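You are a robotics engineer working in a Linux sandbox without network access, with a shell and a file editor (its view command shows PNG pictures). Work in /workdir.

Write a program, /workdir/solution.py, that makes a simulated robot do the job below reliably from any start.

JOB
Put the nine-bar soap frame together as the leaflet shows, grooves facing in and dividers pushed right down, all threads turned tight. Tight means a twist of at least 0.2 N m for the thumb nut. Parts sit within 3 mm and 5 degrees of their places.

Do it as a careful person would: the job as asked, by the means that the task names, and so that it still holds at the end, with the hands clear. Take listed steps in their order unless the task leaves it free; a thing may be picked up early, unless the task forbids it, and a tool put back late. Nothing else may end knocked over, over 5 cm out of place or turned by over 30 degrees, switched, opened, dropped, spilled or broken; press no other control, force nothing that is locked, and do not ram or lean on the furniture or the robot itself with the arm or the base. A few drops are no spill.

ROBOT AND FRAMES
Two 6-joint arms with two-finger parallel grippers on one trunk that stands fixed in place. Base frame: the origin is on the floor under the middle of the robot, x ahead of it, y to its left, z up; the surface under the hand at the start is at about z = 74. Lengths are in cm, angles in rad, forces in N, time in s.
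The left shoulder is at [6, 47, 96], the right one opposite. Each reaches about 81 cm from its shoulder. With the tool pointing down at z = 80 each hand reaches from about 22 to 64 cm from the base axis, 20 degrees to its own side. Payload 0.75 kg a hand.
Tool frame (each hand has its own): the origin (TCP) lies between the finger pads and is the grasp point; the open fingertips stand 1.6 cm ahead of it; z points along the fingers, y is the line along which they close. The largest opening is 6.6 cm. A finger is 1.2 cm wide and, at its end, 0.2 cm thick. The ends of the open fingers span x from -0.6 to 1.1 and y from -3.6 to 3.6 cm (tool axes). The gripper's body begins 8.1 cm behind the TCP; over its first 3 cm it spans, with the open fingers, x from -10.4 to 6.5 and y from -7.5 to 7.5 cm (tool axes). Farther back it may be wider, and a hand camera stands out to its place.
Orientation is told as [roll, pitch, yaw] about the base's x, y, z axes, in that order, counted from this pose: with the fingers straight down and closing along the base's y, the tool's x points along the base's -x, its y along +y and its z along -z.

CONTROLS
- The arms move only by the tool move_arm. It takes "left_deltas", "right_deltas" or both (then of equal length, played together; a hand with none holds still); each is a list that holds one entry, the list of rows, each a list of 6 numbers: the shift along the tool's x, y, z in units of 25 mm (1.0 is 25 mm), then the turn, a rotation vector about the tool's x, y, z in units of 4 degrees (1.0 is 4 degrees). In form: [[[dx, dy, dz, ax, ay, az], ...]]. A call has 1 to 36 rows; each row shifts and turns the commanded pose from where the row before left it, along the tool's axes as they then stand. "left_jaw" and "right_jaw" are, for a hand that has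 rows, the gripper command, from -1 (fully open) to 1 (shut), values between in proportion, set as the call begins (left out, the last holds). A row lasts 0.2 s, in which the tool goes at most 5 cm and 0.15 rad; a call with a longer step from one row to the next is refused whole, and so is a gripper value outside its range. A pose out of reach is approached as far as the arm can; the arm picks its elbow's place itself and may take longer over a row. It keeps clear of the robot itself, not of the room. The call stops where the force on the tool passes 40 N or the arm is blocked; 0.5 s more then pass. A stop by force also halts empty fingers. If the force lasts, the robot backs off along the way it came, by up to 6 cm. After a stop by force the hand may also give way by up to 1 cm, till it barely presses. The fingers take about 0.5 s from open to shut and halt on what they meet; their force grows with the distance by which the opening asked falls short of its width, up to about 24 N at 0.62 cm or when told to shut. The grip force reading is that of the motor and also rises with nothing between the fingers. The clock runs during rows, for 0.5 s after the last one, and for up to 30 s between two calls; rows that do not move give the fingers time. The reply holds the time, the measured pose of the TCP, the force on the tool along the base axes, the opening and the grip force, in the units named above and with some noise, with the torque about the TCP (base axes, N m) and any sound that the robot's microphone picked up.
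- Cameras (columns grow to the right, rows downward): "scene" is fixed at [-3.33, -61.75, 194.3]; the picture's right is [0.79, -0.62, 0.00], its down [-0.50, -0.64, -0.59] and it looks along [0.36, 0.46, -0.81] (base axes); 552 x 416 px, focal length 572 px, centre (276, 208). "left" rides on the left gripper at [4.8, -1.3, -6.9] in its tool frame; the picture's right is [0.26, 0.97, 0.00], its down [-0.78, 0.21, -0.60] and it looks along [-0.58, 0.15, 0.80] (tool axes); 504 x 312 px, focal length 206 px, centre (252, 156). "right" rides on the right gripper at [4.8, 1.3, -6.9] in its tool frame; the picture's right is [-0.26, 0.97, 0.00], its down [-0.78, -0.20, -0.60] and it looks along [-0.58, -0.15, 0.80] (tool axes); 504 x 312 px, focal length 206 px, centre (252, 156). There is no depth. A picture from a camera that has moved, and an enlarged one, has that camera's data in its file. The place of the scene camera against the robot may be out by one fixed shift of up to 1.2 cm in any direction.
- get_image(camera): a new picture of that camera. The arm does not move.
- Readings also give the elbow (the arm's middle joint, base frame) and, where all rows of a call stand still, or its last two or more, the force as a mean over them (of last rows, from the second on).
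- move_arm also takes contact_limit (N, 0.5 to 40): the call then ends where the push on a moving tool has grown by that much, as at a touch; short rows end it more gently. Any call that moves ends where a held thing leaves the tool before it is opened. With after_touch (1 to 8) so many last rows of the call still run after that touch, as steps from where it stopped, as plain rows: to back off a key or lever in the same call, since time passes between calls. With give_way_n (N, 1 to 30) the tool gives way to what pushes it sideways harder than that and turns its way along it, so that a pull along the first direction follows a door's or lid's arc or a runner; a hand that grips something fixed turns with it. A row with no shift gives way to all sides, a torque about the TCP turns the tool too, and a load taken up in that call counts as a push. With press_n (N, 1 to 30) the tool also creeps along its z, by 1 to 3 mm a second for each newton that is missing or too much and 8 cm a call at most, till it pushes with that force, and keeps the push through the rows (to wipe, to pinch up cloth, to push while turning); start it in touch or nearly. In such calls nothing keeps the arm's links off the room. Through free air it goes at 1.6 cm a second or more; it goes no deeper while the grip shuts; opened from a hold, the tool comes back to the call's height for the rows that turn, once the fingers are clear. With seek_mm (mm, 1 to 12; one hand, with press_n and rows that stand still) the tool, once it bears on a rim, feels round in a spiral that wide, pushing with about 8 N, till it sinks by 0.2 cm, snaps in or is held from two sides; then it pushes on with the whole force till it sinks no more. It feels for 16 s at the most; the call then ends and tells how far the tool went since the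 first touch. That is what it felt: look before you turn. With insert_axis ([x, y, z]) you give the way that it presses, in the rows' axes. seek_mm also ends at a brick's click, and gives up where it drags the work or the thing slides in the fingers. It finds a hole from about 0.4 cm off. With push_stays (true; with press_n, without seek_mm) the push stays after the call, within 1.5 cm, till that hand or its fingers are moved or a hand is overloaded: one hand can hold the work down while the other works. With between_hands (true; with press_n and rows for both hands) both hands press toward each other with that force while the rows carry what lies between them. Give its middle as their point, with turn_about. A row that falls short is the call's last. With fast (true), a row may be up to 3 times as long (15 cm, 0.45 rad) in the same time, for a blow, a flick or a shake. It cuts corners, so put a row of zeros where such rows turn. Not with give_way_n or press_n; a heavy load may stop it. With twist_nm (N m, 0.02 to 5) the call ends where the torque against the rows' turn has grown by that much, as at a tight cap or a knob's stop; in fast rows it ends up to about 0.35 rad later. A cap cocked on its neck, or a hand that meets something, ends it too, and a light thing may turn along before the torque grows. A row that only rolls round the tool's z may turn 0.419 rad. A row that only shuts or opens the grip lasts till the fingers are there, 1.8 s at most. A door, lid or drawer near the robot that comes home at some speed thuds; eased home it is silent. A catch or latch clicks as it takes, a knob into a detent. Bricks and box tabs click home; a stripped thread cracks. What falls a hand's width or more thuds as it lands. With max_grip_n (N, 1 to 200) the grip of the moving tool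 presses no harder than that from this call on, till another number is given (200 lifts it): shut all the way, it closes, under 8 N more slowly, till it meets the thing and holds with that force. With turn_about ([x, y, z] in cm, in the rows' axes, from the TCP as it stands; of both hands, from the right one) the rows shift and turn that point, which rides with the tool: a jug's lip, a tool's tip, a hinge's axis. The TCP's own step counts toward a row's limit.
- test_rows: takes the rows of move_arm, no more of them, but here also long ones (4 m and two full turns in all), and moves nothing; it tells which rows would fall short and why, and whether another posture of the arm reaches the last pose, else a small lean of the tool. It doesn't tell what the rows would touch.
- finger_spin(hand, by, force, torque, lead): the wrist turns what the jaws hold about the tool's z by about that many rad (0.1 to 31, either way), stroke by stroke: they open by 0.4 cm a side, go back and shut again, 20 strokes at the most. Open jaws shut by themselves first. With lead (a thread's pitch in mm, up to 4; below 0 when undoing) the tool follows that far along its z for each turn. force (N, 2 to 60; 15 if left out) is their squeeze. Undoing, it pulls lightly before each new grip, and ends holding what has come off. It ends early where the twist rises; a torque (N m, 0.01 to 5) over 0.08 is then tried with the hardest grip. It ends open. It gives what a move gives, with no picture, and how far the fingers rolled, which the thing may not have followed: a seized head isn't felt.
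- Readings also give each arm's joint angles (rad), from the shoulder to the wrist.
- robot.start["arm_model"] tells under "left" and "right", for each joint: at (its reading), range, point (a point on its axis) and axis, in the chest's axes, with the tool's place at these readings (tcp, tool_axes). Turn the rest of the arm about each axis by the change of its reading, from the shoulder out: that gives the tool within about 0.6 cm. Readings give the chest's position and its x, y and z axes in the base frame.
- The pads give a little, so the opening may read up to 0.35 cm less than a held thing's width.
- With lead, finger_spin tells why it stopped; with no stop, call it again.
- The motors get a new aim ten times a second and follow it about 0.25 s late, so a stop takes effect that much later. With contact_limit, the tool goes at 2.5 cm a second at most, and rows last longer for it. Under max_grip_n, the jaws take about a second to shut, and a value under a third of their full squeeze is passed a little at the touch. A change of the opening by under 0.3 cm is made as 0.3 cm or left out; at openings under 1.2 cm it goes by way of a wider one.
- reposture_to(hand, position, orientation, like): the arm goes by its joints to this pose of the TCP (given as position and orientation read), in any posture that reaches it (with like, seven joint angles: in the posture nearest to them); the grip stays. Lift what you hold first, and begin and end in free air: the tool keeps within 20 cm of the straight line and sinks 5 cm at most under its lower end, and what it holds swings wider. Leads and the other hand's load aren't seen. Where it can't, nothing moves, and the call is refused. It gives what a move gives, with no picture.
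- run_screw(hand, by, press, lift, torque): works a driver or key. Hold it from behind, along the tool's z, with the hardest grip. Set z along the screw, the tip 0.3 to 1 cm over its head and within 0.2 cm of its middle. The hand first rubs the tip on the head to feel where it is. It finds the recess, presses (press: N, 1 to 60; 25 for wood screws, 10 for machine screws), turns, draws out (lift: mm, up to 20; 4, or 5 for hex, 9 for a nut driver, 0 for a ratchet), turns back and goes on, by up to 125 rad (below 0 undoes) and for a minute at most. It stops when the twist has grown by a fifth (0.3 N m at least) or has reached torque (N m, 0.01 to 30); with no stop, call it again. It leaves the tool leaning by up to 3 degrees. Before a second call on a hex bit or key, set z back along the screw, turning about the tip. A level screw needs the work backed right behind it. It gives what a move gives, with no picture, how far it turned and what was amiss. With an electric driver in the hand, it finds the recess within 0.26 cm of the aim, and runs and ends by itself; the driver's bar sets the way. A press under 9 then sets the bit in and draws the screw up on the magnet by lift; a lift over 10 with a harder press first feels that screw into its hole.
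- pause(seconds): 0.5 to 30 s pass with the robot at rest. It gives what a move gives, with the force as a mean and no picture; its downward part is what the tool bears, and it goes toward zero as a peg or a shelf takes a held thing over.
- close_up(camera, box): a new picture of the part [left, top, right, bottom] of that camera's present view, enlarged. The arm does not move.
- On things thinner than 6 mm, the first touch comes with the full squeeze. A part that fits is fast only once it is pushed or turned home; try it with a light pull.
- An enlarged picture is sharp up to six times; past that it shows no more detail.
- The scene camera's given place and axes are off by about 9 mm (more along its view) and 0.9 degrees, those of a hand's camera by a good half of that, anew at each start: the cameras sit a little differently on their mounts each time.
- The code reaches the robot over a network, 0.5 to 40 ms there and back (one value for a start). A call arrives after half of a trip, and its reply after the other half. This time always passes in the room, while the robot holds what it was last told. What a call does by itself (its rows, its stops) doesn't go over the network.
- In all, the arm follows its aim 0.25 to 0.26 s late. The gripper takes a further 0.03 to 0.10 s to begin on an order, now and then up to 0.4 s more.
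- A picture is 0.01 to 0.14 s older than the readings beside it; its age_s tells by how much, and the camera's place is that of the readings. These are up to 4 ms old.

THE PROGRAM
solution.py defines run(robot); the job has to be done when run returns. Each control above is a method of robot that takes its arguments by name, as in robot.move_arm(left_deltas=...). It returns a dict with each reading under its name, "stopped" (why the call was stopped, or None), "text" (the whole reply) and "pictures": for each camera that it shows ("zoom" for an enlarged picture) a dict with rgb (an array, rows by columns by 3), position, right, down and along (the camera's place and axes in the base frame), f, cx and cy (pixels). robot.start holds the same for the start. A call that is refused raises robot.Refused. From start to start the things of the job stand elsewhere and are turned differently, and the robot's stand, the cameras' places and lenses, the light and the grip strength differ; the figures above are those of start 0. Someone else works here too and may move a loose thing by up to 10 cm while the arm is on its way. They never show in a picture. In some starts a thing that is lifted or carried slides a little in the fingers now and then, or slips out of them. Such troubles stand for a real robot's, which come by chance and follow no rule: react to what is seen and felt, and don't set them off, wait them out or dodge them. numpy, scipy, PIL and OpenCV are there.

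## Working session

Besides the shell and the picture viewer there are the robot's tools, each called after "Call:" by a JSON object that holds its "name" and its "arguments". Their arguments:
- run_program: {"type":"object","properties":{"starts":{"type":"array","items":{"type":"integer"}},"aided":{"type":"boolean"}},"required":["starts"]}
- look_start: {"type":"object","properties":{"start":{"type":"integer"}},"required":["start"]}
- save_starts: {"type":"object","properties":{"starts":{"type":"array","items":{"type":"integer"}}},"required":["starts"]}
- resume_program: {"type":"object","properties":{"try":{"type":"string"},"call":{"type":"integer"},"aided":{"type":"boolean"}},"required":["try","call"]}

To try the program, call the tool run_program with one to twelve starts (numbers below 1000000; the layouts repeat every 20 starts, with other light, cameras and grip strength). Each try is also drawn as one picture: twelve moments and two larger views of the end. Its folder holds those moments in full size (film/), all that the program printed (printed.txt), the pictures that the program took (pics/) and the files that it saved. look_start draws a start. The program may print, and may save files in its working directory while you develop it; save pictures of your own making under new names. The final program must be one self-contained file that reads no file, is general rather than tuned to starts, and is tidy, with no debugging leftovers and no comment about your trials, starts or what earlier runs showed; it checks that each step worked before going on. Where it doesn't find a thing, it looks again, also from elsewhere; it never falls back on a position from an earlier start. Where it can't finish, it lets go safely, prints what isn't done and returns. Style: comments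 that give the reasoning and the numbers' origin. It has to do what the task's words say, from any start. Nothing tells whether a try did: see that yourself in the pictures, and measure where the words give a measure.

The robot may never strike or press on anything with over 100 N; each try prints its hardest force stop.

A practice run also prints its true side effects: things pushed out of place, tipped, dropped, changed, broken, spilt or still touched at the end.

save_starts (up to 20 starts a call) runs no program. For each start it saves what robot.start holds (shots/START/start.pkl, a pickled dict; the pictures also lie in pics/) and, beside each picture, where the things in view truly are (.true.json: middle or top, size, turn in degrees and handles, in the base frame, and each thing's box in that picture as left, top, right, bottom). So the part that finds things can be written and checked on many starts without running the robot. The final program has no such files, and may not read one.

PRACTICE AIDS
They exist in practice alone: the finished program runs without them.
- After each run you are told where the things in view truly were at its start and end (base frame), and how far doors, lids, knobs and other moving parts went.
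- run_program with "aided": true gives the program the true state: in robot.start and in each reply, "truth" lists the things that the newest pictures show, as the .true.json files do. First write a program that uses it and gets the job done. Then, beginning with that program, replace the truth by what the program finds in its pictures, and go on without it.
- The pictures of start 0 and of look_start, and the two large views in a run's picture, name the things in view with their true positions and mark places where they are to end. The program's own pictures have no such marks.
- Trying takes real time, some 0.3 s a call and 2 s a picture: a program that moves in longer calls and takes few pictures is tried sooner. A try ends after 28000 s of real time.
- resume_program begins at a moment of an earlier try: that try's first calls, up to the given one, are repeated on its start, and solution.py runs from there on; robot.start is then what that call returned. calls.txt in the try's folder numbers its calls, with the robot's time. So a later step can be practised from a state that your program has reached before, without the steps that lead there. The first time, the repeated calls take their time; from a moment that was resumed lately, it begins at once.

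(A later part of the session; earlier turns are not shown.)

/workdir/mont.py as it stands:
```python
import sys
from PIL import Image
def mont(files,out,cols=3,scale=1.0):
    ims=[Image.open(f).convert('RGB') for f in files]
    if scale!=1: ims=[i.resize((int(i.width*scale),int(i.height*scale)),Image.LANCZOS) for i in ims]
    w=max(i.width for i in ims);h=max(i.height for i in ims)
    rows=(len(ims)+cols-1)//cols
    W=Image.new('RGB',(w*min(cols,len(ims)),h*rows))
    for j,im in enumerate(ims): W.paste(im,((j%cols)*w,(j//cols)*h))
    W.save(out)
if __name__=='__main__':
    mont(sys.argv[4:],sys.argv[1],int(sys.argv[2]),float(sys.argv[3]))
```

Call:
{"name": "run_program", "arguments": {"starts": [132,136,138,122,137,120,129,123,128,139,135,133], "aided": true}}

```text
start 132: the program ran to its end; ended at 1718 s after 930 calls; force stops 0; side effects: none; picture: runs/031_start132/film.png
truly, at the start (base frame, cm): frame base middle [55.8, 0.4, 78.4], turned -90.0 degrees; frame side middle [53.0, 30.7, 77.1], turned -88.0 degrees; frame side middle [57.4, 30.9, 77.1], turned -88.0 degrees; frame end middle [53.8, -27.5, 77.1], turned -90.0 degrees; frame end middle [58.2, -27.5, 77.1], turned -90.0 degrees; long divider middle [45.4, 30.5, 76.9], turned -88.0 degrees; long divider middle [49.0, 30.6, 76.9], turned -88.0 degrees; cross divider middle [46.2, -27.5, 76.9], turned -90.0 degrees; cross divider middle [49.8, -27.5, 76.9], turned -90.0 degrees; clamp bar middle [41.2, 30.4, 76.2], turned -88.0 degrees; clamp bar middle [33.7, 37.7, 75.6], turned -81.0 degrees; thumb nut middle [31.3, -31.6, 74.8], turned -33.0 degrees; thumb nut middle [39.7, -25.1, 75.6], turned 90.0 degrees; thumb nut middle [39.7, -29.9, 75.6], turned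 90.0 degrees; thumb nut middle [35.7, 0.2, 74.8], turned -65.0 degrees; short parts rack middle [48.2, -27.5, 75.1], turned -90.0 degrees
truly, at the end (base frame, cm): frame base middle [38.0, -2.5, 78.4], turned -91.0 degrees; frame side middle [46.0, -2.6, 77.9], turned -91.0 degrees; frame side middle [29.9, -2.3, 77.9], turned 89.0 degrees; frame end middle [37.9, -12.9, 77.9], turned 179.0 degrees; frame end middle [38.1, 8.0, 77.9], turned -1.0 degrees; long divider middle [35.5, -2.4, 78.1], turned -91.0 degrees; long divider middle [40.5, -2.4, 78.1], turned -91.0 degrees; cross divider middle [38.0, -5.8, 78.1], turned 179.0 degrees; cross divider middle [38.0, 0.9, 78.1], turned 179.0 degrees; clamp bar middle [30.0, -2.5, 80.8], turned -91.0 degrees; clamp bar middle [46.1, -2.5, 80.8], turned -91.0 degrees; thumb nut middle [45.8, -14.4, 82.2], turned -95.0 degrees; thumb nut middle [46.2, 9.2, 82.2], turned 75.0 degrees; thumb nut middle [29.7, -14.2, 82.2], turned 47.0 degrees; thumb nut middle [30.1, 9.4, 82.2], turned -130.0 degrees; long parts rack middle [47.5, 30.6, 75.1], turned -88.0 degrees
The frame is together and all nuts are tight.
 242.  ])}
[927 2266s] tight 39.2 [0.24 0.25 0.39] [0.03 0.01 0.04] TRUE [30.1, 9.4, 82.2] y-130.0 t0
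[927 2266s] checkpoint t 1704.2
[930 2270s] end

start 136: the program ran to its end; ended at 1845 s after 987 calls; force stops 1, the hardest at 40 N; side effects: none; picture: runs/031_start136/film.png
truly, at the start (base frame, cm): frame base middle [55.1, -1.9, 78.4], turned -89.0 degrees; frame side middle [53.7, 29.4, 77.1], turned -93.0 degrees; frame side middle [58.1, 29.1, 77.1], turned -93.0 degrees; frame end middle [53.8, -27.5, 77.1], turned -90.0 degrees; frame end middle [58.2, -27.5, 77.1], turned -90.0 degrees; long divider middle [46.2, 29.8, 76.9], turned -93.0 degrees; long divider middle [49.8, 29.6, 76.9], turned -93.0 degrees; cross divider middle [46.2, -27.5, 76.9], turned -90.0 degrees; cross divider middle [49.8, -27.5, 76.9], turned -90.0 degrees; clamp bar middle [42.0, 30.1, 76.2], turned -93.0 degrees; clamp bar middle [38.0, 30.3, 76.2], turned -93.0 degrees; thumb nut middle [33.9, -28.9, 74.8], turned -44.0 degrees; thumb nut middle [39.7, -25.1, 75.6], turned 90.0 degrees; thumb nut middle [39.7, -29.9, 75.6], turned 90.0 degrees; thumb nut middle [30.5, 4.3, 74.8], turned 36.0 degrees; short parts rack middle [48.2, -27.5, 75.1], turned -90.0 degrees
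truly, at the end (base frame, cm): frame base middle [38.1, -2.6, 78.4], turned -91.0 degrees; frame side middle [46.2, -2.7, 77.9], turned -91.0 degrees; frame side middle [30.1, -2.5, 77.9], turned 89.0 degrees; frame end middle [38.0, -13.1, 77.9], turned 179.0 degrees; frame end middle [38.4, 7.8, 77.9], turned -1.0 degrees; long divider middle [35.7, -2.6, 78.1], turned -91.0 degrees; long divider middle [40.8, -2.6, 78.1], turned -91.0 degrees; cross divider middle [38.2, -6.0, 78.1], turned 179.0 degrees; cross divider middle [38.3, 0.7, 78.1], turned -1.0 degrees; clamp bar middle [30.2, -2.5, 80.8], turned 89.0 degrees; clamp bar middle [46.3, -2.7, 80.8], turned 89.0 degrees; thumb nut middle [29.9, -14.3, 82.2], turned -118.0 degrees; thumb nut middle [46.4, 9.0, 82.2], turned 61.0 degrees; thumb nut middle [46.0, -14.6, 82.2], turned -11.0 degrees; thumb nut middle [30.3, 9.3, 82.2], turned -16.0 degrees; long parts rack middle [48.1, 29.7, 75.1], turned -93.0 degrees
The frame is together and all nuts are tight.
, 230.  ])}
[984 2297s] tight 39.6 [0.24 0.28 0.38] [0.04 0.02 0.05] TRUE [30.3, 9.3, 82.2] y-16.0 t0
[984 2297s] checkpoint t 1830.0
[987 2301s] end

start 138: the program ran to its end; ended at 1896 s after 1031 calls; force stops 0; side effects: none; picture: runs/031_start138/film.png
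truly, at the start (base frame, cm): frame base middle [47.6, -12.2, 78.4], turned -6.0 degrees; frame side middle [48.4, 21.9, 77.1], turned -92.0 degrees; frame side middle [52.8, 21.8, 77.1], turned -92.0 degrees; frame end middle [48.8, -37.5, 77.1], turned -90.0 degrees; frame end middle [53.2, -37.5, 77.1], turned -90.0 degrees; long divider middle [40.8, 22.1, 76.9], turned -92.0 degrees; long divider middle [44.4, 22.0, 76.9], turned -92.0 degrees; cross divider middle [41.2, -37.5, 76.9], turned -90.0 degrees; cross divider middle [44.8, -37.5, 76.9], turned -90.0 degrees; clamp bar middle [36.6, 22.2, 76.2], turned -92.0 degrees; clamp bar middle [32.4, 18.3, 76.2], turned 92.0 degrees; thumb nut middle [30.7, -54.9, 74.8], turned 74.0 degrees; thumb nut middle [34.7, -39.9, 75.6], turned 90.0 degrees; thumb nut middle [26.5, -47.0, 74.8], turned -23.0 degrees; short parts rack middle [43.2, -37.5, 75.1], turned -90.0 degrees; long parts rack middle [42.8, 22.0, 75.1], turned -92.0 degrees
truly, at the end (base frame, cm): frame base middle [35.0, -3.2, 78.4], turned -2.0 degrees; frame side middle [35.3, 4.8, 77.9], turned -2.0 degrees; frame side middle [34.8, -11.3, 77.9], turned 178.0 degrees; frame end middle [45.5, -3.5, 77.9], turned -92.0 degrees; frame end middle [24.6, -2.9, 77.9], turned 88.0 degrees; long divider middle [35.1, -0.6, 78.1], turned -2.0 degrees; long divider middle [34.9, -5.7, 78.1], turned 178.0 degrees; cross divider middle [31.6, -3.1, 78.1], turned -92.0 degrees; cross divider middle [38.4, -3.3, 78.1], turned -92.0 degrees; clamp bar middle [35.2, 4.8, 80.8], turned -2.0 degrees; clamp bar middle [34.7, -11.4, 80.8], turned -2.0 degrees; thumb nut middle [47.0, 4.5, 82.2], turned 129.0 degrees; thumb nut middle [23.5, 5.2, 82.2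], turned 42.0 degrees; thumb nut middle [46.5, -11.6, 82.2], turned 39.0 degrees; thumb nut middle [22.9, -10.9, 82.2], turned -31.0 degrees; short parts rack middle [43.1, -37.5, 75.1], turned -90.0 degrees
The frame is together and all nuts are tight.
56.  ])}
[1028 2339s] tight 38.8 [0.23 0.34 0.42] [0.02 0.01 0.  ] TRUE [47.0, 4.5, 82.2] y129.0 t0
[1028 2339s] checkpoint t 1881.7
[1031 2343s] end

start 122: the program ran to its end; ended at 1622 s after 888 calls; force stops 0; side effects: none; picture: runs/031_start122/film.png
truly, at the start (base frame, cm): frame base middle [49.9, -1.2, 78.4], turned -84.0 degrees; frame side middle [54.6, 29.7, 77.1], turned -88.0 degrees; frame side middle [59.0, 29.9, 77.1], turned -88.0 degrees; frame end middle [53.8, -27.5, 77.1], turned -90.0 degrees; frame end middle [58.2, -27.5, 77.1], turned -90.0 degrees; long divider middle [47.0, 29.4, 76.9], turned -88.0 degrees; long divider middle [50.6, 29.5, 76.9], turned -88.0 degrees; cross divider middle [46.2, -27.5, 76.9], turned -90.0 degrees; cross divider middle [49.8, -27.5, 76.9], turned -90.0 degrees; clamp bar middle [42.8, 29.2, 76.2], turned -88.0 degrees; clamp bar middle [38.8, 29.1, 76.2], turned -88.0 degrees; thumb nut middle [43.1, -44.2, 74.8], turned -24.0 degrees; thumb nut middle [39.7, -25.1, 75.6], turned 90.0 degrees; thumb nut middle [39.7, -29.9, 75.6], turned 90.0 degrees; thumb nut middle [32.1, -14.2, 74.8], turned 106.0 degrees; long parts rack middle [49.0, 29.5, 75.1], turned -88.0 degrees
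truly, at the end (base frame, cm): frame base middle [37.3, -2.0, 78.4], turned -90.0 degrees; frame side middle [45.3, -2.0, 77.9], turned -90.0 degrees; frame side middle [29.2, -2.0, 77.9], turned 90.0 degrees; frame end middle [37.2, -12.5, 77.9], turned 180.0 degrees; frame end middle [37.4, 8.5, 77.9], turned 0.0 degrees; long divider middle [34.8, -1.9, 78.1], turned -91.0 degrees; long divider middle [39.9, -2.0, 78.1], turned -91.0 degrees; cross divider middle [37.3, -5.3, 78.1], turned 180.0 degrees; cross divider middle [37.4, 1.4, 78.1], turned 180.0 degrees; clamp bar middle [45.4, -2.1, 80.8], turned 89.0 degrees; clamp bar middle [29.3, -2.1, 80.8], turned -91.0 degrees; thumb nut middle [29.1, -13.8, 82.2], turned -78.0 degrees; thumb nut middle [29.3, 9.8, 82.2], turned 51.0 degrees; thumb nut middle [45.2, -13.9, 82.2], turned 51.0 degrees; thumb nut middle [45.4, 9.7, 82.2], turned -145.0 degrees; long parts rack middle [49.0, 29.5, 75.1], turned -88.0 degrees
The frame is together and all nuts are tight.
3, 281.  ])}
[885 2101s] tight 39.4 [0.26 0.27 0.32] [0.03 0.02 0.04] TRUE [29.3, 9.8, 82.2] y51.0 t0
[885 2101s] checkpoint t 1608.2
[888 2106s] end

start 137: the program ran to its end; ended at 1654 s after 874 calls; force stops 0; side effects: none; picture: runs/031_start137/film.png
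truly, at the start (base frame, cm): frame base middle [51.5, -0.7, 78.4], turned -91.0 degrees; frame side middle [54.9, 31.9, 77.1], turned -91.0 degrees; frame side middle [59.3, 31.8, 77.1], turned -91.0 degrees; frame end middle [53.8, -27.5, 77.1], turned -90.0 degrees; frame end middle [58.2, -27.5, 77.1], turned -90.0 degrees; long divider middle [47.3, 32.0, 76.9], turned -91.0 degrees; long divider middle [50.9, 31.9, 76.9], turned -91.0 degrees; cross divider middle [46.2, -27.5, 76.9], turned -90.0 degrees; cross divider middle [49.8, -27.5, 76.9], turned -90.0 degrees; clamp bar middle [43.1, 32.1, 76.2], turned -91.0 degrees; clamp bar middle [29.2, 20.8, 74.6], turned 90.0 degrees; thumb nut middle [39.0, -41.4, 74.8], turned 60.0 degrees; thumb nut middle [39.7, -25.1, 75.6], turned 90.0 degrees; thumb nut middle [39.7, -29.9, 75.6], turned 90.0 degrees; thumb nut middle [30.4, -33.6, 74.8], turned 1.0 degrees; long parts rack middle [49.3, 32.0, 75.1], turned -91.0 degrees
truly, at the end (base frame, cm): frame base middle [38.3, -2.9, 78.4], turned -90.0 degrees; frame side middle [46.4, -2.8, 77.9], turned -90.0 degrees; frame side middle [30.3, -2.8, 77.9], turned 90.0 degrees; frame end middle [38.4, -13.3, 77.9], turned 180.0 degrees; frame end middle [38.5, 7.6, 77.9], turned 0.0 degrees; long divider middle [35.9, -2.8, 78.1], turned -90.0 degrees; long divider middle [41.0, -2.8, 78.1], turned 90.0 degrees; cross divider middle [38.4, -6.2, 78.1], turned -180.0 degrees; cross divider middle [38.5, 0.5, 78.1], turned 180.0 degrees; clamp bar middle [46.5, -2.9, 80.8], turned 90.0 degrees; clamp bar middle [30.4, -2.9, 80.8], turned 90.0 degrees; thumb nut middle [46.4, -14.7, 82.2], turned 8.0 degrees; thumb nut middle [30.3, 8.9, 82.2], turned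 -15.0 degrees; thumb nut middle [46.4, 8.9, 82.2], turned 129.0 degrees; thumb nut middle [30.3, -14.7, 82.2], turned -43.0 degrees; long parts rack middle [49.2, 32.0, 75.1], turned -91.0 degrees
The frame is together and all nuts are tight.
, 295.  ])}
[870 2175s] tight 40.3 [0.29 0.32 0.41] [0.02 0.02 0.03] TRUE [30.3, 8.9, 82.2] y-15.0 t0
[870 2176s] checkpoint t 1632.9
[874 2182s] end

start 120: the program ran to its end; ended at 1819 s after 998 calls; force stops 0; side effects: none; picture: runs/031_start120/film.png
truly, at the start (base frame, cm): frame base middle [51.7, -1.7, 78.4], turned 170.0 degrees; frame side middle [53.2, 30.9, 77.1], turned -88.0 degrees; frame side middle [57.6, 31.0, 77.1], turned -88.0 degrees; frame end middle [53.8, -27.5, 77.1], turned -90.0 degrees; frame end middle [58.2, -27.5, 77.1], turned -90.0 degrees; long divider middle [45.6, 30.7, 76.9], turned -88.0 degrees; long divider middle [49.2, 30.8, 76.9], turned -88.0 degrees; cross divider middle [46.2, -27.5, 76.9], turned -90.0 degrees; cross divider middle [49.8, -27.5, 76.9], turned -90.0 degrees; clamp bar middle [41.4, 30.5, 76.2], turned -88.0 degrees; clamp bar middle [30.6, 28.8, 74.6], turned -95.0 degrees; thumb nut middle [32.0, -6.2, 74.8], turned -146.0 degrees; thumb nut middle [39.7, -25.1, 75.6], turned 90.0 degrees; thumb nut middle [38.5, -30.6, 75.6], turned -5.0 degrees; thumb nut middle [69.7, -37.5, 74.8], turned -123.0 degrees; short parts rack middle [48.2, -27.5, 75.1], turned -90.0 degrees
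truly, at the end (base frame, cm): frame base middle [38.4, 1.6, 78.4], turned 178.0 degrees; frame side middle [38.8, 9.6, 77.9], turned -2.0 degrees; frame side middle [38.1, -6.4, 77.9], turned 177.0 degrees; frame end middle [48.9, 1.1, 77.9], turned -92.0 degrees; frame end middle [28.0, 2.0, 77.9], turned 88.0 degrees; long divider middle [38.5, 4.1, 78.1], turned -3.0 degrees; long divider middle [38.3, -0.9, 78.1], turned -3.0 degrees; cross divider middle [35.1, 1.8, 78.1], turned -92.0 degrees; cross divider middle [41.8, 1.4, 78.1], turned -92.0 degrees; clamp bar middle [38.1, -6.5, 80.8], turned 177.0 degrees; clamp bar middle [38.8, 9.5, 80.8], turned -2.0 degrees; thumb nut middle [27.0, 10.1, 82.2], turned 167.0 degrees; thumb nut middle [49.9, -7.0, 82.2], turned 14.0 degrees; thumb nut middle [26.3, -6.0, 82.2], turned -38.0 degrees; thumb nut middle [50.5, 9.1, 82.2], turned -139.0 degrees; long parts rack middle [47.4, 30.7, 75.1], turned -88.0 degrees
The frame is together and all nuts are tight.
 292.  ])}
[995 2412s] tight 39.5 [0.24 0.29 0.39] [0.05 0.   0.03] TRUE [50.5, 9.1, 82.2] y-139.0 t0
[995 2412s] checkpoint t 1807.9
[998 2415s] end

start 129: the program ran to its end; ended at 1643 s after 933 calls; force stops 0; side effects: none; picture: runs/031_start129/film.png
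truly, at the start (base frame, cm): frame base middle [57.2, -7.6, 78.4], turned 171.0 degrees; frame side middle [59.0, 22.9, 77.1], turned -86.0 degrees; frame side middle [63.4, 23.2, 77.1], turned -86.0 degrees; frame end middle [58.8, -32.5, 77.1], turned -90.0 degrees; frame end middle [63.2, -32.5, 77.1], turned -90.0 degrees; long divider middle [51.4, 22.4, 76.9], turned -86.0 degrees; long divider middle [55.0, 22.6, 76.9], turned -86.0 degrees; cross divider middle [51.2, -32.5, 76.9], turned -90.0 degrees; cross divider middle [54.8, -32.5, 76.9], turned -90.0 degrees; clamp bar middle [47.3, 22.1, 76.2], turned -86.0 degrees; clamp bar middle [41.5, 27.0, 76.2], turned -87.0 degrees; thumb nut middle [51.3, -48.3, 74.8], turned 66.0 degrees; thumb nut middle [44.7, -30.1, 75.6], turned 90.0 degrees; thumb nut middle [44.7, -34.9, 75.6], turned 90.0 degrees; thumb nut middle [37.0, -29.7, 74.8], turned 60.0 degrees; long parts rack middle [53.4, 22.5, 75.1], turned -86.0 degrees
truly, at the end (base frame, cm): frame base middle [45.0, -3.7, 78.4], turned 175.0 degrees; frame side middle [45.6, 4.3, 77.9], turned -5.0 degrees; frame side middle [44.3, -11.8, 77.9], turned 175.0 degrees; frame end middle [34.6, -2.8, 77.9], turned 85.0 degrees; frame end middle [55.4, -4.6, 77.9], turned -95.0 degrees; long divider middle [45.2, -1.1, 78.1], turned 175.0 degrees; long divider middle [44.8, -6.2, 78.1], turned -5.0 degrees; cross divider middle [41.7, -3.4, 78.1], turned -95.0 degrees; cross divider middle [48.3, -3.9, 78.1], turned 85.0 degrees; clamp bar middle [45.7, 4.2, 80.8], turned -5.0 degrees; clamp bar middle [2.9, -21.2, 5.6], turned 152.0 degrees; thumb nut middle [51.3, -48.3, 74.8], turned 66.0 degrees; thumb nut middle [44.6, -30.1, 75.6], turned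 90.0 degrees; thumb nut middle [44.6, -34.9, 75.6], turned 90.0 degrees; thumb nut middle [38.6, -29.1, 74.8], turned 63.0 degrees; short parts rack middle [53.1, -32.5, 75.1], turned -90.0 degrees
Not done: 1 bar(s) not in place, 4 nut(s) not in place, 4 nut(s) not tight. Last trouble: the right arm has no clear way to [ 36. -13.  86.].
  1.06] [   0.96 -153.45   -1.32]
[925 2444s] TROUBLE the right arm has no clear way to [ 36. -13.  86.]
[930 2483s] TEXT heard: thud
[933 2486s] end

start 123: the program ran to its end; ended at 1538 s after 828 calls; force stops 0; side effects: none; picture: runs/031_start123/film.png
truly, at the start (base frame, cm): frame base middle [45.6, -15.9, 78.4], turned -93.0 degrees; frame side middle [48.8, 14.7, 77.1], turned -92.0 degrees; frame side middle [53.2, 14.6, 77.1], turned -92.0 degrees; frame end middle [48.8, -42.5, 77.1], turned -90.0 degrees; frame end middle [53.2, -42.5, 77.1], turned -90.0 degrees; long divider middle [41.2, 15.0, 76.9], turned -92.0 degrees; long divider middle [44.8, 14.9, 76.9], turned -92.0 degrees; cross divider middle [41.2, -42.5, 76.9], turned -90.0 degrees; cross divider middle [44.8, -42.5, 76.9], turned -90.0 degrees; clamp bar middle [37.0, 15.1, 76.2], turned -92.0 degrees; clamp bar middle [28.7, 7.0, 75.0], turned -87.0 degrees; thumb nut middle [28.6, -16.5, 74.8], turned -21.0 degrees; thumb nut middle [34.7, -40.1, 75.6], turned 90.0 degrees; thumb nut middle [33.9, -48.1, 75.6], turned 157.0 degrees; thumb nut middle [53.5, -57.1, 74.8], turned 97.0 degrees; long parts rack middle [43.2, 14.9, 75.1], turned -92.0 degrees
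truly, at the end (base frame, cm): frame base middle [32.4, -14.2, 78.4], turned -89.0 degrees; frame side middle [24.4, -14.3, 77.9], turned 91.0 degrees; frame side middle [40.5, -13.9, 77.9], turned -89.0 degrees; frame end middle [32.7, -24.6, 77.9], turned -179.0 degrees; frame end middle [32.3, -3.7, 77.9], turned 1.0 degrees; long divider middle [29.9, -14.2, 78.1], turned 91.0 degrees; long divider middle [35.0, -14.0, 78.1], turned -89.0 degrees; cross divider middle [32.6, -17.4, 78.1], turned -179.0 degrees; cross divider middle [32.4, -10.7, 78.1], turned -179.0 degrees; clamp bar middle [40.6, -13.9, 80.8], turned -89.0 degrees; clamp bar middle [24.5, -14.4, 80.8], turned -89.0 degrees; thumb nut middle [40.7, -25.8, 82.2], turned -132.0 degrees; thumb nut middle [40.2, -2.2, 82.2], turned 34.0 degrees; thumb nut middle [24.1, -2.5, 82.2], turned 148.0 degrees; thumb nut middle [24.6, -26.1, 82.2], turned 63.0 degrees; short parts rack middle [43.2, -42.5, 75.1], turned -90.0 degrees
The frame is together and all nuts are tight.
 277.  ])}
[825 2152s] tight 39.6 [0.26 0.3  0.41] [0.03 0.02 0.05] TRUE [24.1, -2.5, 82.2] y148.0 t0
[825 2152s] checkpoint t 1523.5
[828 2156s] end

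start 128: the program ran to its end; ended at 1827 s after 1070 calls; force stops 0; side effects: none; picture: runs/031_start128/film.png
truly, at the start (base frame, cm): frame base middle [48.4, -12.0, 78.4], turned 11.0 degrees; frame side middle [48.9, 18.8, 77.1], turned -106.0 degrees; frame side middle [53.1, 17.5, 77.1], turned -106.0 degrees; frame end middle [48.8, -37.5, 77.1], turned -90.0 degrees; frame end middle [53.2, -37.5, 77.1], turned -90.0 degrees; long divider middle [41.6, 20.9, 76.9], turned -106.0 degrees; long divider middle [45.0, 19.9, 76.9], turned -106.0 degrees; cross divider middle [41.2, -37.5, 76.9], turned -90.0 degrees; cross divider middle [44.8, -37.5, 76.9], turned -90.0 degrees; clamp bar middle [37.5, 22.1, 76.2], turned -106.0 degrees; clamp bar middle [33.7, 23.2, 76.2], turned -106.0 degrees; thumb nut middle [29.5, -20.0, 74.8], turned 147.0 degrees; thumb nut middle [34.7, -35.1, 75.6], turned 90.0 degrees; thumb nut middle [34.7, -39.9, 75.6], turned 90.0 degrees; thumb nut middle [36.3, -53.1, 74.8], turned -89.0 degrees; short parts rack middle [43.2, -37.5, 75.1], turned -90.0 degrees
truly, at the end (base frame, cm): frame base middle [37.0, -5.7, 78.4], turned -8.0 degrees; frame side middle [38.1, 2.3, 77.9], turned -8.0 degrees; frame side middle [35.9, -13.7, 77.9], turned 172.0 degrees; frame end middle [47.4, -7.1, 77.9], turned -98.0 degrees; frame end middle [26.7, -4.3, 77.9], turned 82.0 degrees; long divider middle [37.3, -3.1, 78.1], turned -8.0 degrees; long divider middle [36.7, -8.1, 78.1], turned 172.0 degrees; cross divider middle [33.7, -5.2, 78.1], turned -98.0 degrees; cross divider middle [40.3, -6.1, 78.1], turned -98.0 degrees; clamp bar middle [36.1, -13.7, 80.8], turned -8.0 degrees;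 clamp bar middle [38.1, 2.2, 80.8], turned -8.0 degrees; thumb nut middle [24.3, -12.1, 82.2], turned 113.0 degrees; thumb nut middle [49.8, 0.7, 82.2], turned -42.0 degrees; thumb nut middle [26.4, 3.9, 82.2], turned 60.0 degrees; thumb nut middle [47.7, -15.2, 82.2], turned 26.0 degrees; short parts rack middle [43.1, -37.5, 75.1], turned -90.0 degrees
The frame is together and all nuts are tight.
81.  ])}
[1067 2322s] tight 41.3 [0.21 0.3  0.36] [0.   0.09 0.01] TRUE [49.8, 0.7, 82.2] y-42.0 t0
[1067 2322s] checkpoint t 1812.9
[1070 2326s] end

start 139: the program ran to its end; ended at 1587 s after 861 calls; force stops 0; side effects: none; picture: runs/031_start139/film.png
truly, at the start (base frame, cm): frame base middle [50.1, 5.4, 78.4], turned -91.0 degrees; frame side middle [54.6, 36.5, 77.1], turned -88.0 degrees; frame side middle [59.0, 36.6, 77.1], turned -88.0 degrees; frame end middle [53.8, -22.5, 77.1], turned -90.0 degrees; frame end middle [58.2, -22.5, 77.1], turned -90.0 degrees; long divider middle [47.0, 36.3, 76.9], turned -88.0 degrees; long divider middle [50.6, 36.4, 76.9], turned -88.0 degrees; cross divider middle [46.2, -22.5, 76.9], turned -90.0 degrees; cross divider middle [49.8, -22.5, 76.9], turned -90.0 degrees; clamp bar middle [42.8, 36.1, 76.2], turned -88.0 degrees; clamp bar middle [35.0, 38.6, 74.6], turned 93.0 degrees; thumb nut middle [37.1, -14.7, 75.6], turned 169.0 degrees; thumb nut middle [39.7, -20.1, 75.6], turned 90.0 degrees; thumb nut middle [39.7, -24.9, 75.6], turned 90.0 degrees; thumb nut middle [41.9, -38.8, 74.8], turned -158.0 degrees; long parts rack middle [49.0, 36.3, 75.1], turned -88.0 degrees
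truly, at the end (base frame, cm): frame base middle [39.3, 1.8, 78.4], turned -86.0 degrees; frame side middle [47.3, 2.5, 77.9], turned -86.0 degrees; frame side middle [31.2, 1.2, 77.9], turned 94.0 degrees; frame end middle [40.0, -8.6, 77.9], turned -175.0 degrees; frame end middle [38.5, 12.3, 77.9], turned 4.0 degrees; long divider middle [36.8, 1.7, 78.1], turned -86.0 degrees; long divider middle [41.9, 2.1, 78.1], turned -86.0 degrees; cross divider middle [39.6, -1.5, 78.1], turned -176.0 degrees; cross divider middle [39.1, 5.2, 78.1], turned -175.0 degrees; clamp bar middle [31.4, 1.1, 80.8], turned -86.0 degrees; clamp bar middle [47.4, 2.4, 80.8], turned 94.0 degrees; thumb nut middle [32.1, -10.6, 82.2], turned 94.0 degrees; thumb nut middle [30.3, 13.0, 82.2], turned 23.0 degrees; thumb nut middle [46.4, 14.2, 82.2], turned 12.0 degrees; long parts rack middle [48.8, 36.3, 75.1], turned -88.0 degrees; short parts rack middle [48.1, -22.5, 75.1], turned -90.0 degrees
The frame is together and all nuts are tight.
, 214.  ])}
[857 2095s] tight 39.7 [0.25 0.29 0.34] [0.04 0.   0.04] TRUE [30.3, 13.0, 82.2] y23.0 t0
[857 2095s] checkpoint t 1570.2
[861 2101s] end

start 135: the program ran to its end; ended at 1671 s after 923 calls; force stops 0; side effects: none; picture: runs/031_start135/film.png
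truly, at the start (base frame, cm): frame base middle [51.2, -0.5, 78.4], turned -90.0 degrees; frame side middle [53.8, 29.5, 77.1], turned -90.0 degrees; frame side middle [58.2, 29.5, 77.1], turned -90.0 degrees; frame end middle [53.8, -27.5, 77.1], turned -90.0 degrees; frame end middle [58.2, -27.5, 77.1], turned -90.0 degrees; long divider middle [46.2, 29.5, 76.9], turned -90.0 degrees; long divider middle [49.8, 29.5, 76.9], turned -90.0 degrees; cross divider middle [46.2, -27.5, 76.9], turned -90.0 degrees; cross divider middle [49.8, -27.5, 76.9], turned -90.0 degrees; clamp bar middle [42.0, 29.5, 76.2], turned -90.0 degrees; clamp bar middle [33.9, 17.4, 75.5], turned -104.0 degrees; thumb nut middle [32.2, -39.4, 74.8], turned 153.0 degrees; thumb nut middle [39.7, -25.1, 75.6], turned 90.0 degrees; thumb nut middle [39.7, -29.9, 75.6], turned 90.0 degrees; thumb nut middle [42.2, -47.7, 74.8], turned -145.0 degrees; short parts rack middle [48.2, -27.5, 75.1], turned -90.0 degrees
truly, at the end (base frame, cm): frame base middle [37.9, -2.6, 78.4], turned -90.0 degrees; frame side middle [46.0, -2.5, 77.9], turned -90.0 degrees; frame side middle [29.9, -2.6, 77.9], turned 90.0 degrees; frame end middle [38.1, -13.1, 77.9], turned -180.0 degrees; frame end middle [37.9, 7.9, 77.9], turned 0.0 degrees; long divider middle [35.4, -2.6, 78.1], turned -90.0 degrees; long divider middle [40.5, -2.5, 78.1], turned -90.0 degrees; cross divider middle [38.0, -5.9, 78.1], turned -180.0 degrees; cross divider middle [38.0, 0.8, 78.1], turned -180.0 degrees; clamp bar middle [46.1, -2.7, 80.8], turned 90.0 degrees; clamp bar middle [30.0, -2.6, 80.8], turned -90.0 degrees; thumb nut middle [29.9, -14.5, 82.2], turned 115.0 degrees; thumb nut middle [29.8, 9.1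, 82.2], turned 74.0 degrees; thumb nut middle [45.9, 9.2, 82.2], turned 99.0 degrees; thumb nut middle [46.0, -14.4, 82.2], turned 96.0 degrees; long parts rack middle [48.6, 29.5, 75.1], turned -90.0 degrees
The frame is together and all nuts are tight.
3, 231.  ])}
[919 2190s] tight 39.6 [0.24 0.28 0.41] [0.02 0.04 0.06] TRUE [29.8, 9.1, 82.2] y74.0 t0
[919 2190s] checkpoint t 1653.9
[923 2195s] end

start 133: the program ran to its end; ended at 1708 s after 933 calls; force stops 0; side effects: none; picture: runs/031_start133/film.png
truly, at the start (base frame, cm): frame base middle [46.0, -0.5, 78.4], turned -97.0 degrees; frame side middle [42.7, 31.7, 77.1], turned -91.0 degrees; frame side middle [47.1, 31.7, 77.1], turned -91.0 degrees; frame end middle [43.8, -27.5, 77.1], turned -90.0 degrees; frame end middle [48.2, -27.5, 77.1], turned -90.0 degrees; long divider middle [35.1, 31.9, 76.9], turned -91.0 degrees; long divider middle [38.7, 31.8, 76.9], turned -91.0 degrees; cross divider middle [36.2, -27.5, 76.9], turned -90.0 degrees; cross divider middle [39.8, -27.5, 76.9], turned -90.0 degrees; clamp bar middle [30.9, 31.9, 76.2], turned -91.0 degrees; clamp bar middle [26.9, 32.0, 76.2], turned -91.0 degrees; thumb nut middle [42.9, -40.9, 74.8], turned -67.0 degrees; thumb nut middle [29.7, -25.1, 75.6], turned 90.0 degrees; thumb nut middle [29.7, -29.9, 75.6], turned 90.0 degrees; thumb nut middle [27.3, -4.0, 74.8], turned -165.0 degrees; short parts rack middle [38.2, -27.5, 75.1], turned -90.0 degrees
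truly, at the end (base frame, cm): frame base middle [43.0, -1.5, 78.4], turned -89.0 degrees; frame side middle [51.1, -1.3, 77.9], turned -89.0 degrees; frame side middle [35.0, -1.6, 77.9], turned 91.0 degrees; frame end middle [43.3, -12.0, 77.9], turned -179.0 degrees; frame end middle [42.9, 8.9, 77.9], turned 1.0 degrees; long divider middle [40.6, -1.6, 78.1], turned -89.0 degrees; long divider middle [45.7, -1.4, 78.1], turned 91.0 degrees; cross divider middle [43.2, -4.8, 78.1], turned -179.0 degrees; cross divider middle [43.1, 1.8, 78.1], turned 1.0 degrees; clamp bar middle [51.2, -1.3, 80.8], turned 91.0 degrees; clamp bar middle [35.1, -1.7, 80.8], turned -89.0 degrees; thumb nut middle [34.8, 10.1, 82.2], turned -66.0 degrees; thumb nut middle [51.3, -13.2, 82.2], turned 22.0 degrees; thumb nut middle [50.9, 10.4, 82.2], turned 42.0 degrees; thumb nut middle [35.2, -13.5, 82.2], turned 97.0 degrees; long parts rack middle [37.1, 31.8, 75.1], turned -91.0 degrees
The frame is together and all nuts are tight.
 202.  ])}
[930 2301s] tight 38.9 [0.26 0.27 0.36] [0.03 0.01 0.04] TRUE [34.8, 10.1, 82.2] y-66.0 t0
[930 2301s] checkpoint t 1694.5
[933 2305s] end
```

```bash
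cd /workdir; for d in runs/031_*; do echo "== $d"; grep -E "TROUBLE|TEXT|stopped|relocated|gone|Traceback|refind|down seen" $d/log.txt | cut -c1-150 | head -30; done; cat o1.txt o2.txt | cut -c1-150
```

```text
== runs/031_start120
[423 1198s] TROUBLE the bar has turned in the fingers so that it cannot be put in
== runs/031_start122
== runs/031_start123
== runs/031_start128
[90 527s] down seen [-0.07  0.41  0.42 -0.07  0.36  0.49]
== runs/031_start129
[264 795s] stopped: stopped in row 7 (left hand): the held thing left the tool; the commanded pose is now the measured one
[264 795s] TROUBLE the arm was stopped: stopped in row 7 (left hand): the held thing left the tool; the commanded pose is now the measured one
[278 830s] relocated long divider []
[393 1072s] TROUBLE the cross divider has turned in the fingers so that it cannot be put in
[521 1414s] stopped: stopped in row 10 (right hand): the held thing left the tool; the commanded pose is now the measured one
[521 1414s] TROUBLE the arm was stopped: stopped in row 10 (right hand): the held thing left the tool; the commanded pose is now the measured one
[531 1490s] relocated bar ['bar']
[535 1604s] relocated bar []
[566 1708s] TROUBLE a bar is not where it was
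[691 1971s] TROUBLE a bar is not where it was
[709 2097s] TROUBLE the left arm has no clear way to [ 26.   4. 101.]
[721 2125s] TROUBLE a bar is not where it was
[891 2381s] TROUBLE the bar does not go down between its guides
[906 2410s] TROUBLE a bar is not where it was
[921 2435s] TROUBLE a bar is not where it was
[925 2444s] TROUBLE the right arm has no clear way to [ 36. -13.  86.]
[930 2483s] TEXT heard: thud
== runs/031_start132
== runs/031_start133
[381 1106s] down seen [-0.11 -0.1   0.41 -0.11 -0.1   0.25]
[417 1213s] TROUBLE the bar has turned in the fingers so that it cannot be put in
== runs/031_start135
[526 1454s] TROUBLE a nut is not where it was
[540 1482s] relocated nut []
== runs/031_start136
[109 461s] stopped: stopped in row 6 (left hand): the held thing left the tool; the commanded pose is now the measured one
[109 461s] TROUBLE the arm was stopped: stopped in row 6 (left hand): the held thing left the tool; the commanded pose is now the measured one
[123 542s] relocated side []
[434 1141s] stopped: stopped in row 7 (left hand): the held thing left the tool; the commanded pose is now the measured one
[434 1141s] TROUBLE the arm was stopped: stopped in row 7 (left hand): the held thing left the tool; the commanded pose is now the measured one
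[453 1164s] gone nut
[453 1221s] relocated bar []
[572 1505s] stopped: stopped in row 4 (right hand): the force on the tool passed its limit at 40 N (the readings are from after the stop); the command
[572 1505s] TROUBLE the arm was stopped: stopped in row 4 (right hand): the force on the tool passed its limit at 40 N (the readings are from after th
== runs/031_start137
== runs/031_start138
[34 314s] stopped: stopped in row 7 (left hand): the held thing left the tool; the commanded pose is now the measured one
[34 314s] TROUBLE the arm was stopped: stopped in row 7 (left hand): the held thing left the tool; the commanded pose is now the measured one
[48 380s] relocated bar []
[477 1291s] stopped: stopped in row 8 (right hand): the held thing left the tool; the commanded pose is now the measured one
[477 1291s] TROUBLE the arm was stopped: stopped in row 8 (right hand): the held thing left the tool; the commanded pose is now the measured one
[486 1359s] relocated bar []
== runs/031_start139
20 97s s87 s87 l85 r85 l71 r83 l81 l82 l77 r85 r79 r89 err 0.62 missing [] ['nut err 1.1 tilt 36/0']
23 399s s90 s93 l89 r87 l92 r83 l85 l88 l90 r82 r93 r88 err 0.22 missing [] 
25 198s s90 s89 l86 r85 l94 r89 l86 l88 l91 r90 r90 r89 err 0.35 missing [] 
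27 115s s90 s91 l91 r89 l94 r88 l94 l87 l93 r87 r78 r89 err 0.42 missing [] 
29 129s s92 s93 l84 r84 l84 r82 l82 l82 l92 r89 r84 r93 err 0.76 missing [] 
31 183s s95 s94 l86 r90 l85 r82 l86 l88 l91 r88 r92 r93 err 0.39 missing [] 
34 213s s93 s91 l89 r85 l84 r90 l86 l87 l89 r86 r85 r91 err 0.17 missing [] 
37 155s s91 s91 l91 r92 l84 r82 l89 l88 l88 r90 r87 r91 err 0.23 missing [] 
41 154s s92 s91 l90 r88 l79 r76 l86 r88 l85 r83 l86 r92 err 0.83 missing [] ['long divider err 1.0 tilt 1/0', 'long divider err 1.0 tilt 2/0', 'side e
45 129s s86 s85 l83 r84 l88 r88 l85 r82 l82 r88 l91 r87 err 0.22 missing [] ['long divider err 0.2 tilt 5/0']
60 77s s95 s94 l82 r87 l82 r85 l89 r84 l86 r80 l87 r89 err 0.60 missing [] 
64 59s s94 s93 l89 r85 l91 r95 l91 r89 l83 r88 l91 r90 err 0.60 missing [] 
68 60s s95 s90 l84 r81 l94 r90 l81 r85 l86 r88 l89 r86 err 0.44 missing [] 
72 87s s91 s89 l86 r80 l76 r75 l86 r78 l90 r76 l87 r87 err 0.74 missing [] 
21 64s s88 s87 l87 r91 l84 r80 l91 l91 l91 r89 r84 r89 err 0.86 missing [] ['long divider err 1.1 tilt 1/0', 'long divider err 1.2 tilt 1/0', 'side er
24 59s s88 s86 l89 r89 l83 r94 l91 l79 l87 r86 r86 r90 err 0.63 missing [] 
26 44s s88 s88 l88 r83 l78 r85 l86 l86 l88 r87 r80 r91 err 0.69 missing [] 
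28 40s s81 s85 l89 r79 l93 r92 l87 l86 l89 r84 r92 r93 err 0.42 missing [] 
30 41s s79 s83 l86 r85 l84 r93 l89 l86 l89 r83 r82 r88 err 0.28 missing [] 
32 57s s90 s88 l82 r89 l69 r84 l86 l88 l86 r84 r85 r91 err 0.60 missing [] 
35 34s s91 s91 l84 r83 l71 r80 l87 l82 l86 r82 r72 r89 err 0.23 missing [] 
38 33s s93 s93 l87 r91 l87 r92 l89 l89 l92 r89 r88 r92 err 0.75 missing [] 
43 42s s87 s89 l86 r90 l88 r85 l90 r85 l90 r91 l91 r88 err 0.20 missing [] 
49 47s s79 s88 l75 r82 l72 r77 l80 r82 l83 r81 l85 r93 err 0.83 missing [] ['nut err 1.1 tilt 0/0']
63 46s s90 s93 l82 r93 l92 r86 l81 r85 l87 r90 l88 r87 err 0.34 missing [] 
```

```bash
cd /workdir && awk -F'[][ ]' '$2>=455' runs/031_start129/log.txt | grep -v servo | cut -c1-165 | sed 's/array//g; s/  */ /g' | head -90
```

```text
[456 1227s] judged {base: ([ 0.86, 0.8 , 270. ]), bar: ([ 0.97, 0.87, 68. ])}
[460 1229s] shut bar 1.9 [0.05 0.04 0.04] [ 0.07 -0.02 -0.07]
[463 1243s] stand by right 0.7 True
[467 1255s] judged {base: ([ 0.84, 0.83, 1527. ]), bar: ([ 0.94, 0.94, 433. ])}
[467 1255s] over bar [ 0. -0.1 5.77 0.01 -0.03 5.18]
[471 1265s] judged {base: ([ 0.84, 0.82, 1520. ]), bar: ([ 0.94, 0.94, 436. ])}
[471 1265s] over bar [-0.12 -0.01 3.56 -0.12 -0.04 3.67]
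[479 1278s] judged {base: ([ 0.82, 0.78, 1385. ]), bar: ([ 0.73, 0.66, 406. ])}
[479 1278s] entered [ 0.02 -0.05 1.51 0.02 -0.08 1.16]
[481 1281s] down [-0.12 0.08 -0.1 -0.12 0.11 0.06]
[487 1292s] judged {base: ([ 0.81, 0.79, 1528. ]), bar: ([ 0.92, 0.86, 502. ])}
[487 1292s] seated bar [-0.11 0.15 0.07 -0.11 0.1 0.02] TRUE [45.7, 4.2, 80.8] y-5.0 t0
[487 1292s] checkpoint t 868.9
[487 1334s] plan bar left 7.5 False [-2.76 0. 1.81] [178.25 0. 25.05]
[489 1340s] judged {base: ([ 0.78, 0.77, 123. ]), bar: ([ 1. , 0.94, 50. ])}
[491 1343s] wider base [ 0.69 0.69 77. ] [ 0.81 0.73 78. ]
[491 1343s] judged {base: ([ 0.81, 0.73, 78. ]), bar: ([ 1. , 0.94, 57. ])}
[494 1345s] shut bar 1.9 [ 0.06 -0.06 0.02] [-0.05 0.04 0.07]
[497 1360s] stand by right 0.78 True
[501 1372s] judged {base: ([ 0.82, 0.81, 1721. ]), bar: ([ 0.94, 0.93, 448. ])}
[509 1390s] judged {base: ([ 0.85, 0.83, 2085. ]), bar: ([ 0.95, 0.95, 551. ])}
[509 1390s] put down bar [44.75 -0.78 80.85] TRUE [45.3, -0.6, 80.8] y176.0 t0
[509 1390s] checkpoint t 920.8
[509 1397s] plan bar right 1.6 True [-1.09 0. 2. ] [ 0. 164. 0.]
[513 1407s] judged {base: ([ 0.88, 0.84, 486. ]), bar: ([ 0.95, 0.94, 103. ])}
[515 1410s] judged {base: ([ 0.87, 0.86, 523. ]), bar: ([ 0.94, 0.86, 71. ])}
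[520 1413s] shut bar 1.9 [ 0.02 -0.09 0.12] [0.1 0.04 0.27]
[521 1414s] stopped: stopped in row 10 (right hand): the held thing left the tool; the commanded pose is now the measured one
[521 1414s] TROUBLE the arm was stopped: stopped in row 10 (right hand): the held thing left the tool; the commanded pose is now the measured one
[531 1490s] relocated bar ['bar']
[535 1604s] relocated bar []
[535 1614s] plan bar right 0.1 True [0.35 0. 1.8 ] [ 0. 180. 0.]
[537 1624s] judged {base: ([ 0.78, 0.74, 685. ]), bar: ([ 0.67, 0.23, 104. ])}
[539 1632s] judged {base: ([ 0.82, 0.81, 724. ]), bar: ([ 0.55, 0.18, 73. ])}
[544 1635s] shut bar 1.9 [ 0.03 -0.06 0.05] [0.15 0.03 0.06]
[546 1641s] stand by left 0.7 True
[550 1655s] judged {base: ([ 0.86, 0.84, 1210. ]), bar: ([ 0.53, 0.13, 295. ])}
[553 1660s] in hand [0.34 0.35 0.34 0.41 0.55 0.51 0.42 0.33 0.31]
[556 1673s] judged {base: ([ 0.87, 0.85, 1150. ]), bar: ([ 0.59, 0.12, 344. ])}
[556 1673s] over bar [1.27 0.16 5.64 1.28 0.04 6.01]
[560 1693s] judged {base: ([ 0.84, 0.8 , 1381. ]), bar: ([ 0.52, 0.15, 309. ])}
[563 1697s] in hand [0.38 0.38 0.42 0.49 0.5 0.42 0.34 0.34 0.34]
[566 1708s] judged {base: ([ 0.84, 0.81, 1380. ]), bar: ([ 0.53, 0.21, 307. ])}
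[566 1708s] TROUBLE a bar is not where it was
[568 1712s] plan bar right 0.2 True [-1.23 -0.02 1.52] [ 0.54 179.65 0.28]
[571 1722s] stand by left 0.7 True
[574 1736s] judged {base: ([ 0.86, 0.81, 855. ]), bar: ([ 0.58, 0.11, 343. ])}
[577 1740s] in hand [0.4 0.34 0.42 0.46 0.59 0.43 0.28 0.29 0.24]
[579 1748s] judged {base: ([ 0.85, 0.79, 816. ]), bar: ([ 0.65, 0.18, 340. ])}
[579 1748s] over bar [ 1.97 -0.37 5.69 1.97 -0. 5.69]
[582 1757s] judged {base: ([ 0.85, 0.79, 937. ]), bar: ([ 0.72, 0.15, 343. ])}
[585 1763s] in hand [0.38 0.33 0.38 0.5 0.58 0.33 0.28 0.32 0.23]
[587 1769s] judged {base: ([ 0.86, 0.79, 945. ]), bar: ([ 0.71, 0.21, 362. ])}
[587 1769s] over bar [-0.04 -0.04 3.24 -0.03 -0.06 3.37]
[593 1782s] judged {base: ([ 0.82, 0.78, 925. ]), bar: ([ 0.55, 0.16, 296. ])}
[596 1786s] in hand [0.34 0.27 0.29 0.38 0.51 0.37 0.28 0.28 0.25]
[598 1793s] judged {base: ([ 0.83, 0.79, 903. ]), bar: ([ 0.64, 0.1 , 355. ])}
[598 1793s] entered [-0.01 -0.32 2.83 0.09 -0.25 0.52]
[601 1801s] judged {base: ([ 0.85, 0.78, 878. ]), bar: ([ 0.68, 0.18, 354. ])}
[604 1806s] in hand [0.43 0.35 0.39 0.45 0.58 0.42 0.28 0.34 0.23]
[606 1813s] judged {base: ([ 0.86, 0.78, 876. ]), bar: ([ 0.69, 0.22, 362. ])}
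[606 1813s] over bar [ 0.12 -0.19 6.16 0.22 -0.08 3.91]
[609 1819s] judged {base: ([ 0.84, 0.79, 953. ]), bar: ([ 0.69, 0.18, 348. ])}
[612 1822s] in hand [0.41 0.36 0.4 0.47 0.58 0.34 0.32 0.42 0.2 ]
[614 1827s] judged {base: ([ 0.83, 0.78, 946. ]), bar: ([ 0.7 , 0.14, 354. ])}
[614 1827s] over bar [ 0.01 -0.23 3.37 0.01 -0.16 3.4 ]
[622 1837s] judged {base: ([ 0.82, 0.78, 933. ]), bar: ([ 0.65, 0.14, 317. ])}
[625 1840s] in hand [0.38 0.42 0.42 0.45 0.54 0.4 0.36 0.44 0.32]
[627 1843s] judged {base: ([ 0.82, 0.78, 920. ]), bar: ([ 0.63, 0.18, 310. ])}
[627 1843s] entered [-0.03 -0.1 2.85 0.07 0.04 0.57]
[630 1851s] judged {base: ([ 0.85, 0.77, 898. ]), bar: ([ 0.61, 0.15, 280. ])}
[633 1855s] in hand [0.32 0.29 0.33 0.39 0.61 0.45 0.31 0.41 0.35]
[635 1863s] judged {base: ([ 0.85, 0.77, 884. ]), bar: ([ 0.65, 0.24, 323. ])}
[635 1863s] over bar [0.02 0. 5.87 0.1 0.09 3.82]
[638 1868s] judged {base: ([ 0.85, 0.78, 971. ]), bar: ([ 0.65, 0.21, 338. ])}
[641 1871s] in hand [0.24 0.3 0.33 0.45 0.59 0.35 0.33 0.42 0.28]
[643 1879s] judged {base: ([ 0.85, 0.79, 976. ]), bar: ([ 0.65, 0.16, 337. ])}
[643 1879s] over bar [ 0.05 -0.14 3.22 0.05 -0.19 3.18]
[654 1895s] judged {base: ([ 0.81, 0.77, 940. ]), bar: ([ 0.59, 0.21, 305. ])}
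[657 1900s] in hand [0.34 0.42 0.39 0.43 0.51 0.39 0.36 0.45 0.29]
[659 1905s] judged {base: ([ 0.82, 0.77, 925. ]), bar: ([ 0.57, 0.15, 298. ])}
[659 1905s] entered [ 0.04 -0.14 2.77 0.11 -0.08 0.82]
[662 1914s] judged {base: ([ 0.85, 0.79, 910. ]), bar: ([ 0.63, 0.13, 293. ])}
[665 1918s] in hand [0.31 0.39 0.39 0.46 0.54 0.41 0.3 0.34 0.35]
[667 1922s] judged {base: ([ 0.84, 0.77, 905. ]), bar: ([ 0.63, 0.23, 318. ])}
[667 1922s] over bar [ 0.31 -0.09 5.75 0.39 -0.11 3.74]
[670 1929s] judged {base: ([ 0.85, 0.78, 999. ]), bar: ([ 0.68, 0.24, 294. ])}
[673 1933s] in hand [0.26 0.37 0.38 0.45 0.54 0.36 0.34 0.42 0.32]
[675 1940s] judged {base: ([ 0.85, 0.79, 997. ]), bar: ([ 0.68, 0.21, 290. ])}
[675 1940s] over bar [-0.03 -0.18 3.35 -0.03 -0.22 3.36]
```

```bash
cd /workdir && cat ov.py; ls runs/031_start129/ | tr '\n' ' ' | cut -c1-2500
```

```text
import sys,glob
from mont import mont
run="/tmp/ov" if sys.argv[1]=="off" else sorted(glob.glob("runs/*"+sys.argv[1]+"*"))[-1];fs=sorted(glob.glob(run+'/o*.jpg'))
sel=[]
for a in sys.argv[4:]:
    lo,_,hi=a.partition('-');sel+=[f for f in fs if int(lo)<=int(f[-8:-4])<=int(hi or lo)]
print(run,[f[-8:-4] for f in sel]);mont(sel,'view/a.png',int(sys.argv[2]),float(sys.argv[3]))
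calls.txt ck0020.bin ck0039.bin ck0074.bin ck0102.bin ck0139.bin ck0175.bin ck0217.bin ck0255.bin ck0314.bin ck0347.bin ck0409.bin ck0451.bin ck0487.bin ck0509.bin film film.png log.txt o0022.jpg o0025.jpg o0037.jpg o0038.jpg o0039.jpg o0042.jpg o0045.jpg o0052.jpg o0053.jpg o0054.jpg o0056.jpg o0057.jpg o0058.jpg o0064.jpg o0065.jpg o0066.jpg o0072.jpg o0073.jpg o0074.jpg o0076.jpg o0079.jpg o0092.jpg o0093.jpg o0094.jpg o0100.jpg o0101.jpg o0102.jpg o0107.jpg o0110.jpg o0118.jpg o0119.jpg o0120.jpg o0122.jpg o0123.jpg o0124.jpg o0129.jpg o0130.jpg o0131.jpg o0137.jpg o0138.jpg o0139.jpg o0141.jpg o0144.jpg o0153.jpg o0154.jpg o0155.jpg o0157.jpg o0158.jpg o0159.jpg o0165.jpg o0166.jpg o0167.jpg o0173.jpg o0174.jpg o0175.jpg o0178.jpg o0181.jpg o0189.jpg o0190.jpg o0192.jpg o0193.jpg o0194.jpg o0196.jpg o0197.jpg o0198.jpg o0207.jpg o0208.jpg o0209.jpg o0215.jpg o0216.jpg o0217.jpg o0219.jpg o0221.jpg o0233.jpg o0234.jpg o0235.jpg o0237.jpg o0238.jpg o0239.jpg o0245.jpg o0246.jpg o0247.jpg o0253.jpg o0254.jpg o0255.jpg o0258.jpg o0260.jpg o0280.jpg o0282.jpg o0289.jpg o0290.jpg o0291.jpg o0293.jpg o0294.jpg o0295.jpg o0304.jpg o0305.jpg o0306.jpg o0312.jpg o0313.jpg o0314.jpg o0316.jpg o0318.jpg o0326.jpg o0327.jpg o0328.jpg o0330.jpg o0331.jpg o0332.jpg o0337.jpg o0338.jpg o0339.jpg o0345.jpg o0346.jpg o0347.jpg o0350.jpg o0352.jpg o0359.jpg o0360.jpg o0362.jpg o0363.jpg o0365.jpg o0366.jpg o0368.jpg o0369.jpg o0377.jpg o0378.jpg o0380.jpg o0381.jpg o0383.jpg o0384.jpg o0389.jpg o0390.jpg o0392.jpg o0393.jpg o0399.jpg o0400.jpg o0401.jpg o0407.jpg o0408.jpg o0409.jpg o0411.jpg o0413.jpg o0423.jpg o0424.jpg o0425.jpg o0427.jpg o0428.jpg o0429.jpg o0431.jpg o0432.jpg o0433.jpg o0441.jpg o0442.jpg o0443.jpg o0449.jpg o0450.jpg o0451.jpg o0454.jpg o0456.jpg o0465.jpg o0466.jpg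 o0467.jpg o0469.jpg o0470.jpg o0471.jpg o0477.jpg o0478.jpg o0479.jpg o0485.jpg o0486.jpg o0487.jpg o0489.jpg o0491.jpg o0499.jpg o0500.jpg o0501.jpg o0507.jpg o0508.jpg o0509.jpg o0513.jpg o0515.jpg o0524.jpg o0526.jpg o0529.jpg o0533.jpg o0537.jpg o0539.jpg o0548.jpg o0549.jpg o0550.jpg o0554.jpg o0555.jpg o0556.jpg o0558.jpg o0559.jpg o0560.jpg o0564.jpg o0565.jpg o0566.jpg o0573.jpg o0574.jpg o0578.jpg o0579.jpg o0581.jpg o0582.jpg o0586.jpg o0587.jpg o0592.jpg o0593.jpg o0597.jpg o0598.jpg o0600.jpg o0601.jpg o0605.jpg o0606.jpg o0608.jpg o0609.jpg o0613.jpg o0614.jpg o0621.jpg o0622.jpg o0626.jpg o0627.jpg o0629.jpg o0630.jpg o0634.jpg o0635.jpg o0637.jpg o0638.jpg o0642.jpg o064
```

```bash
cd /workdir && python3 ov.py 031_start129 3 0.55 524-550
```

```text
runs/031_start129 ['0524', '0526', '0529', '0533', '0537', '0539', '0548', '0549', '0550']
```

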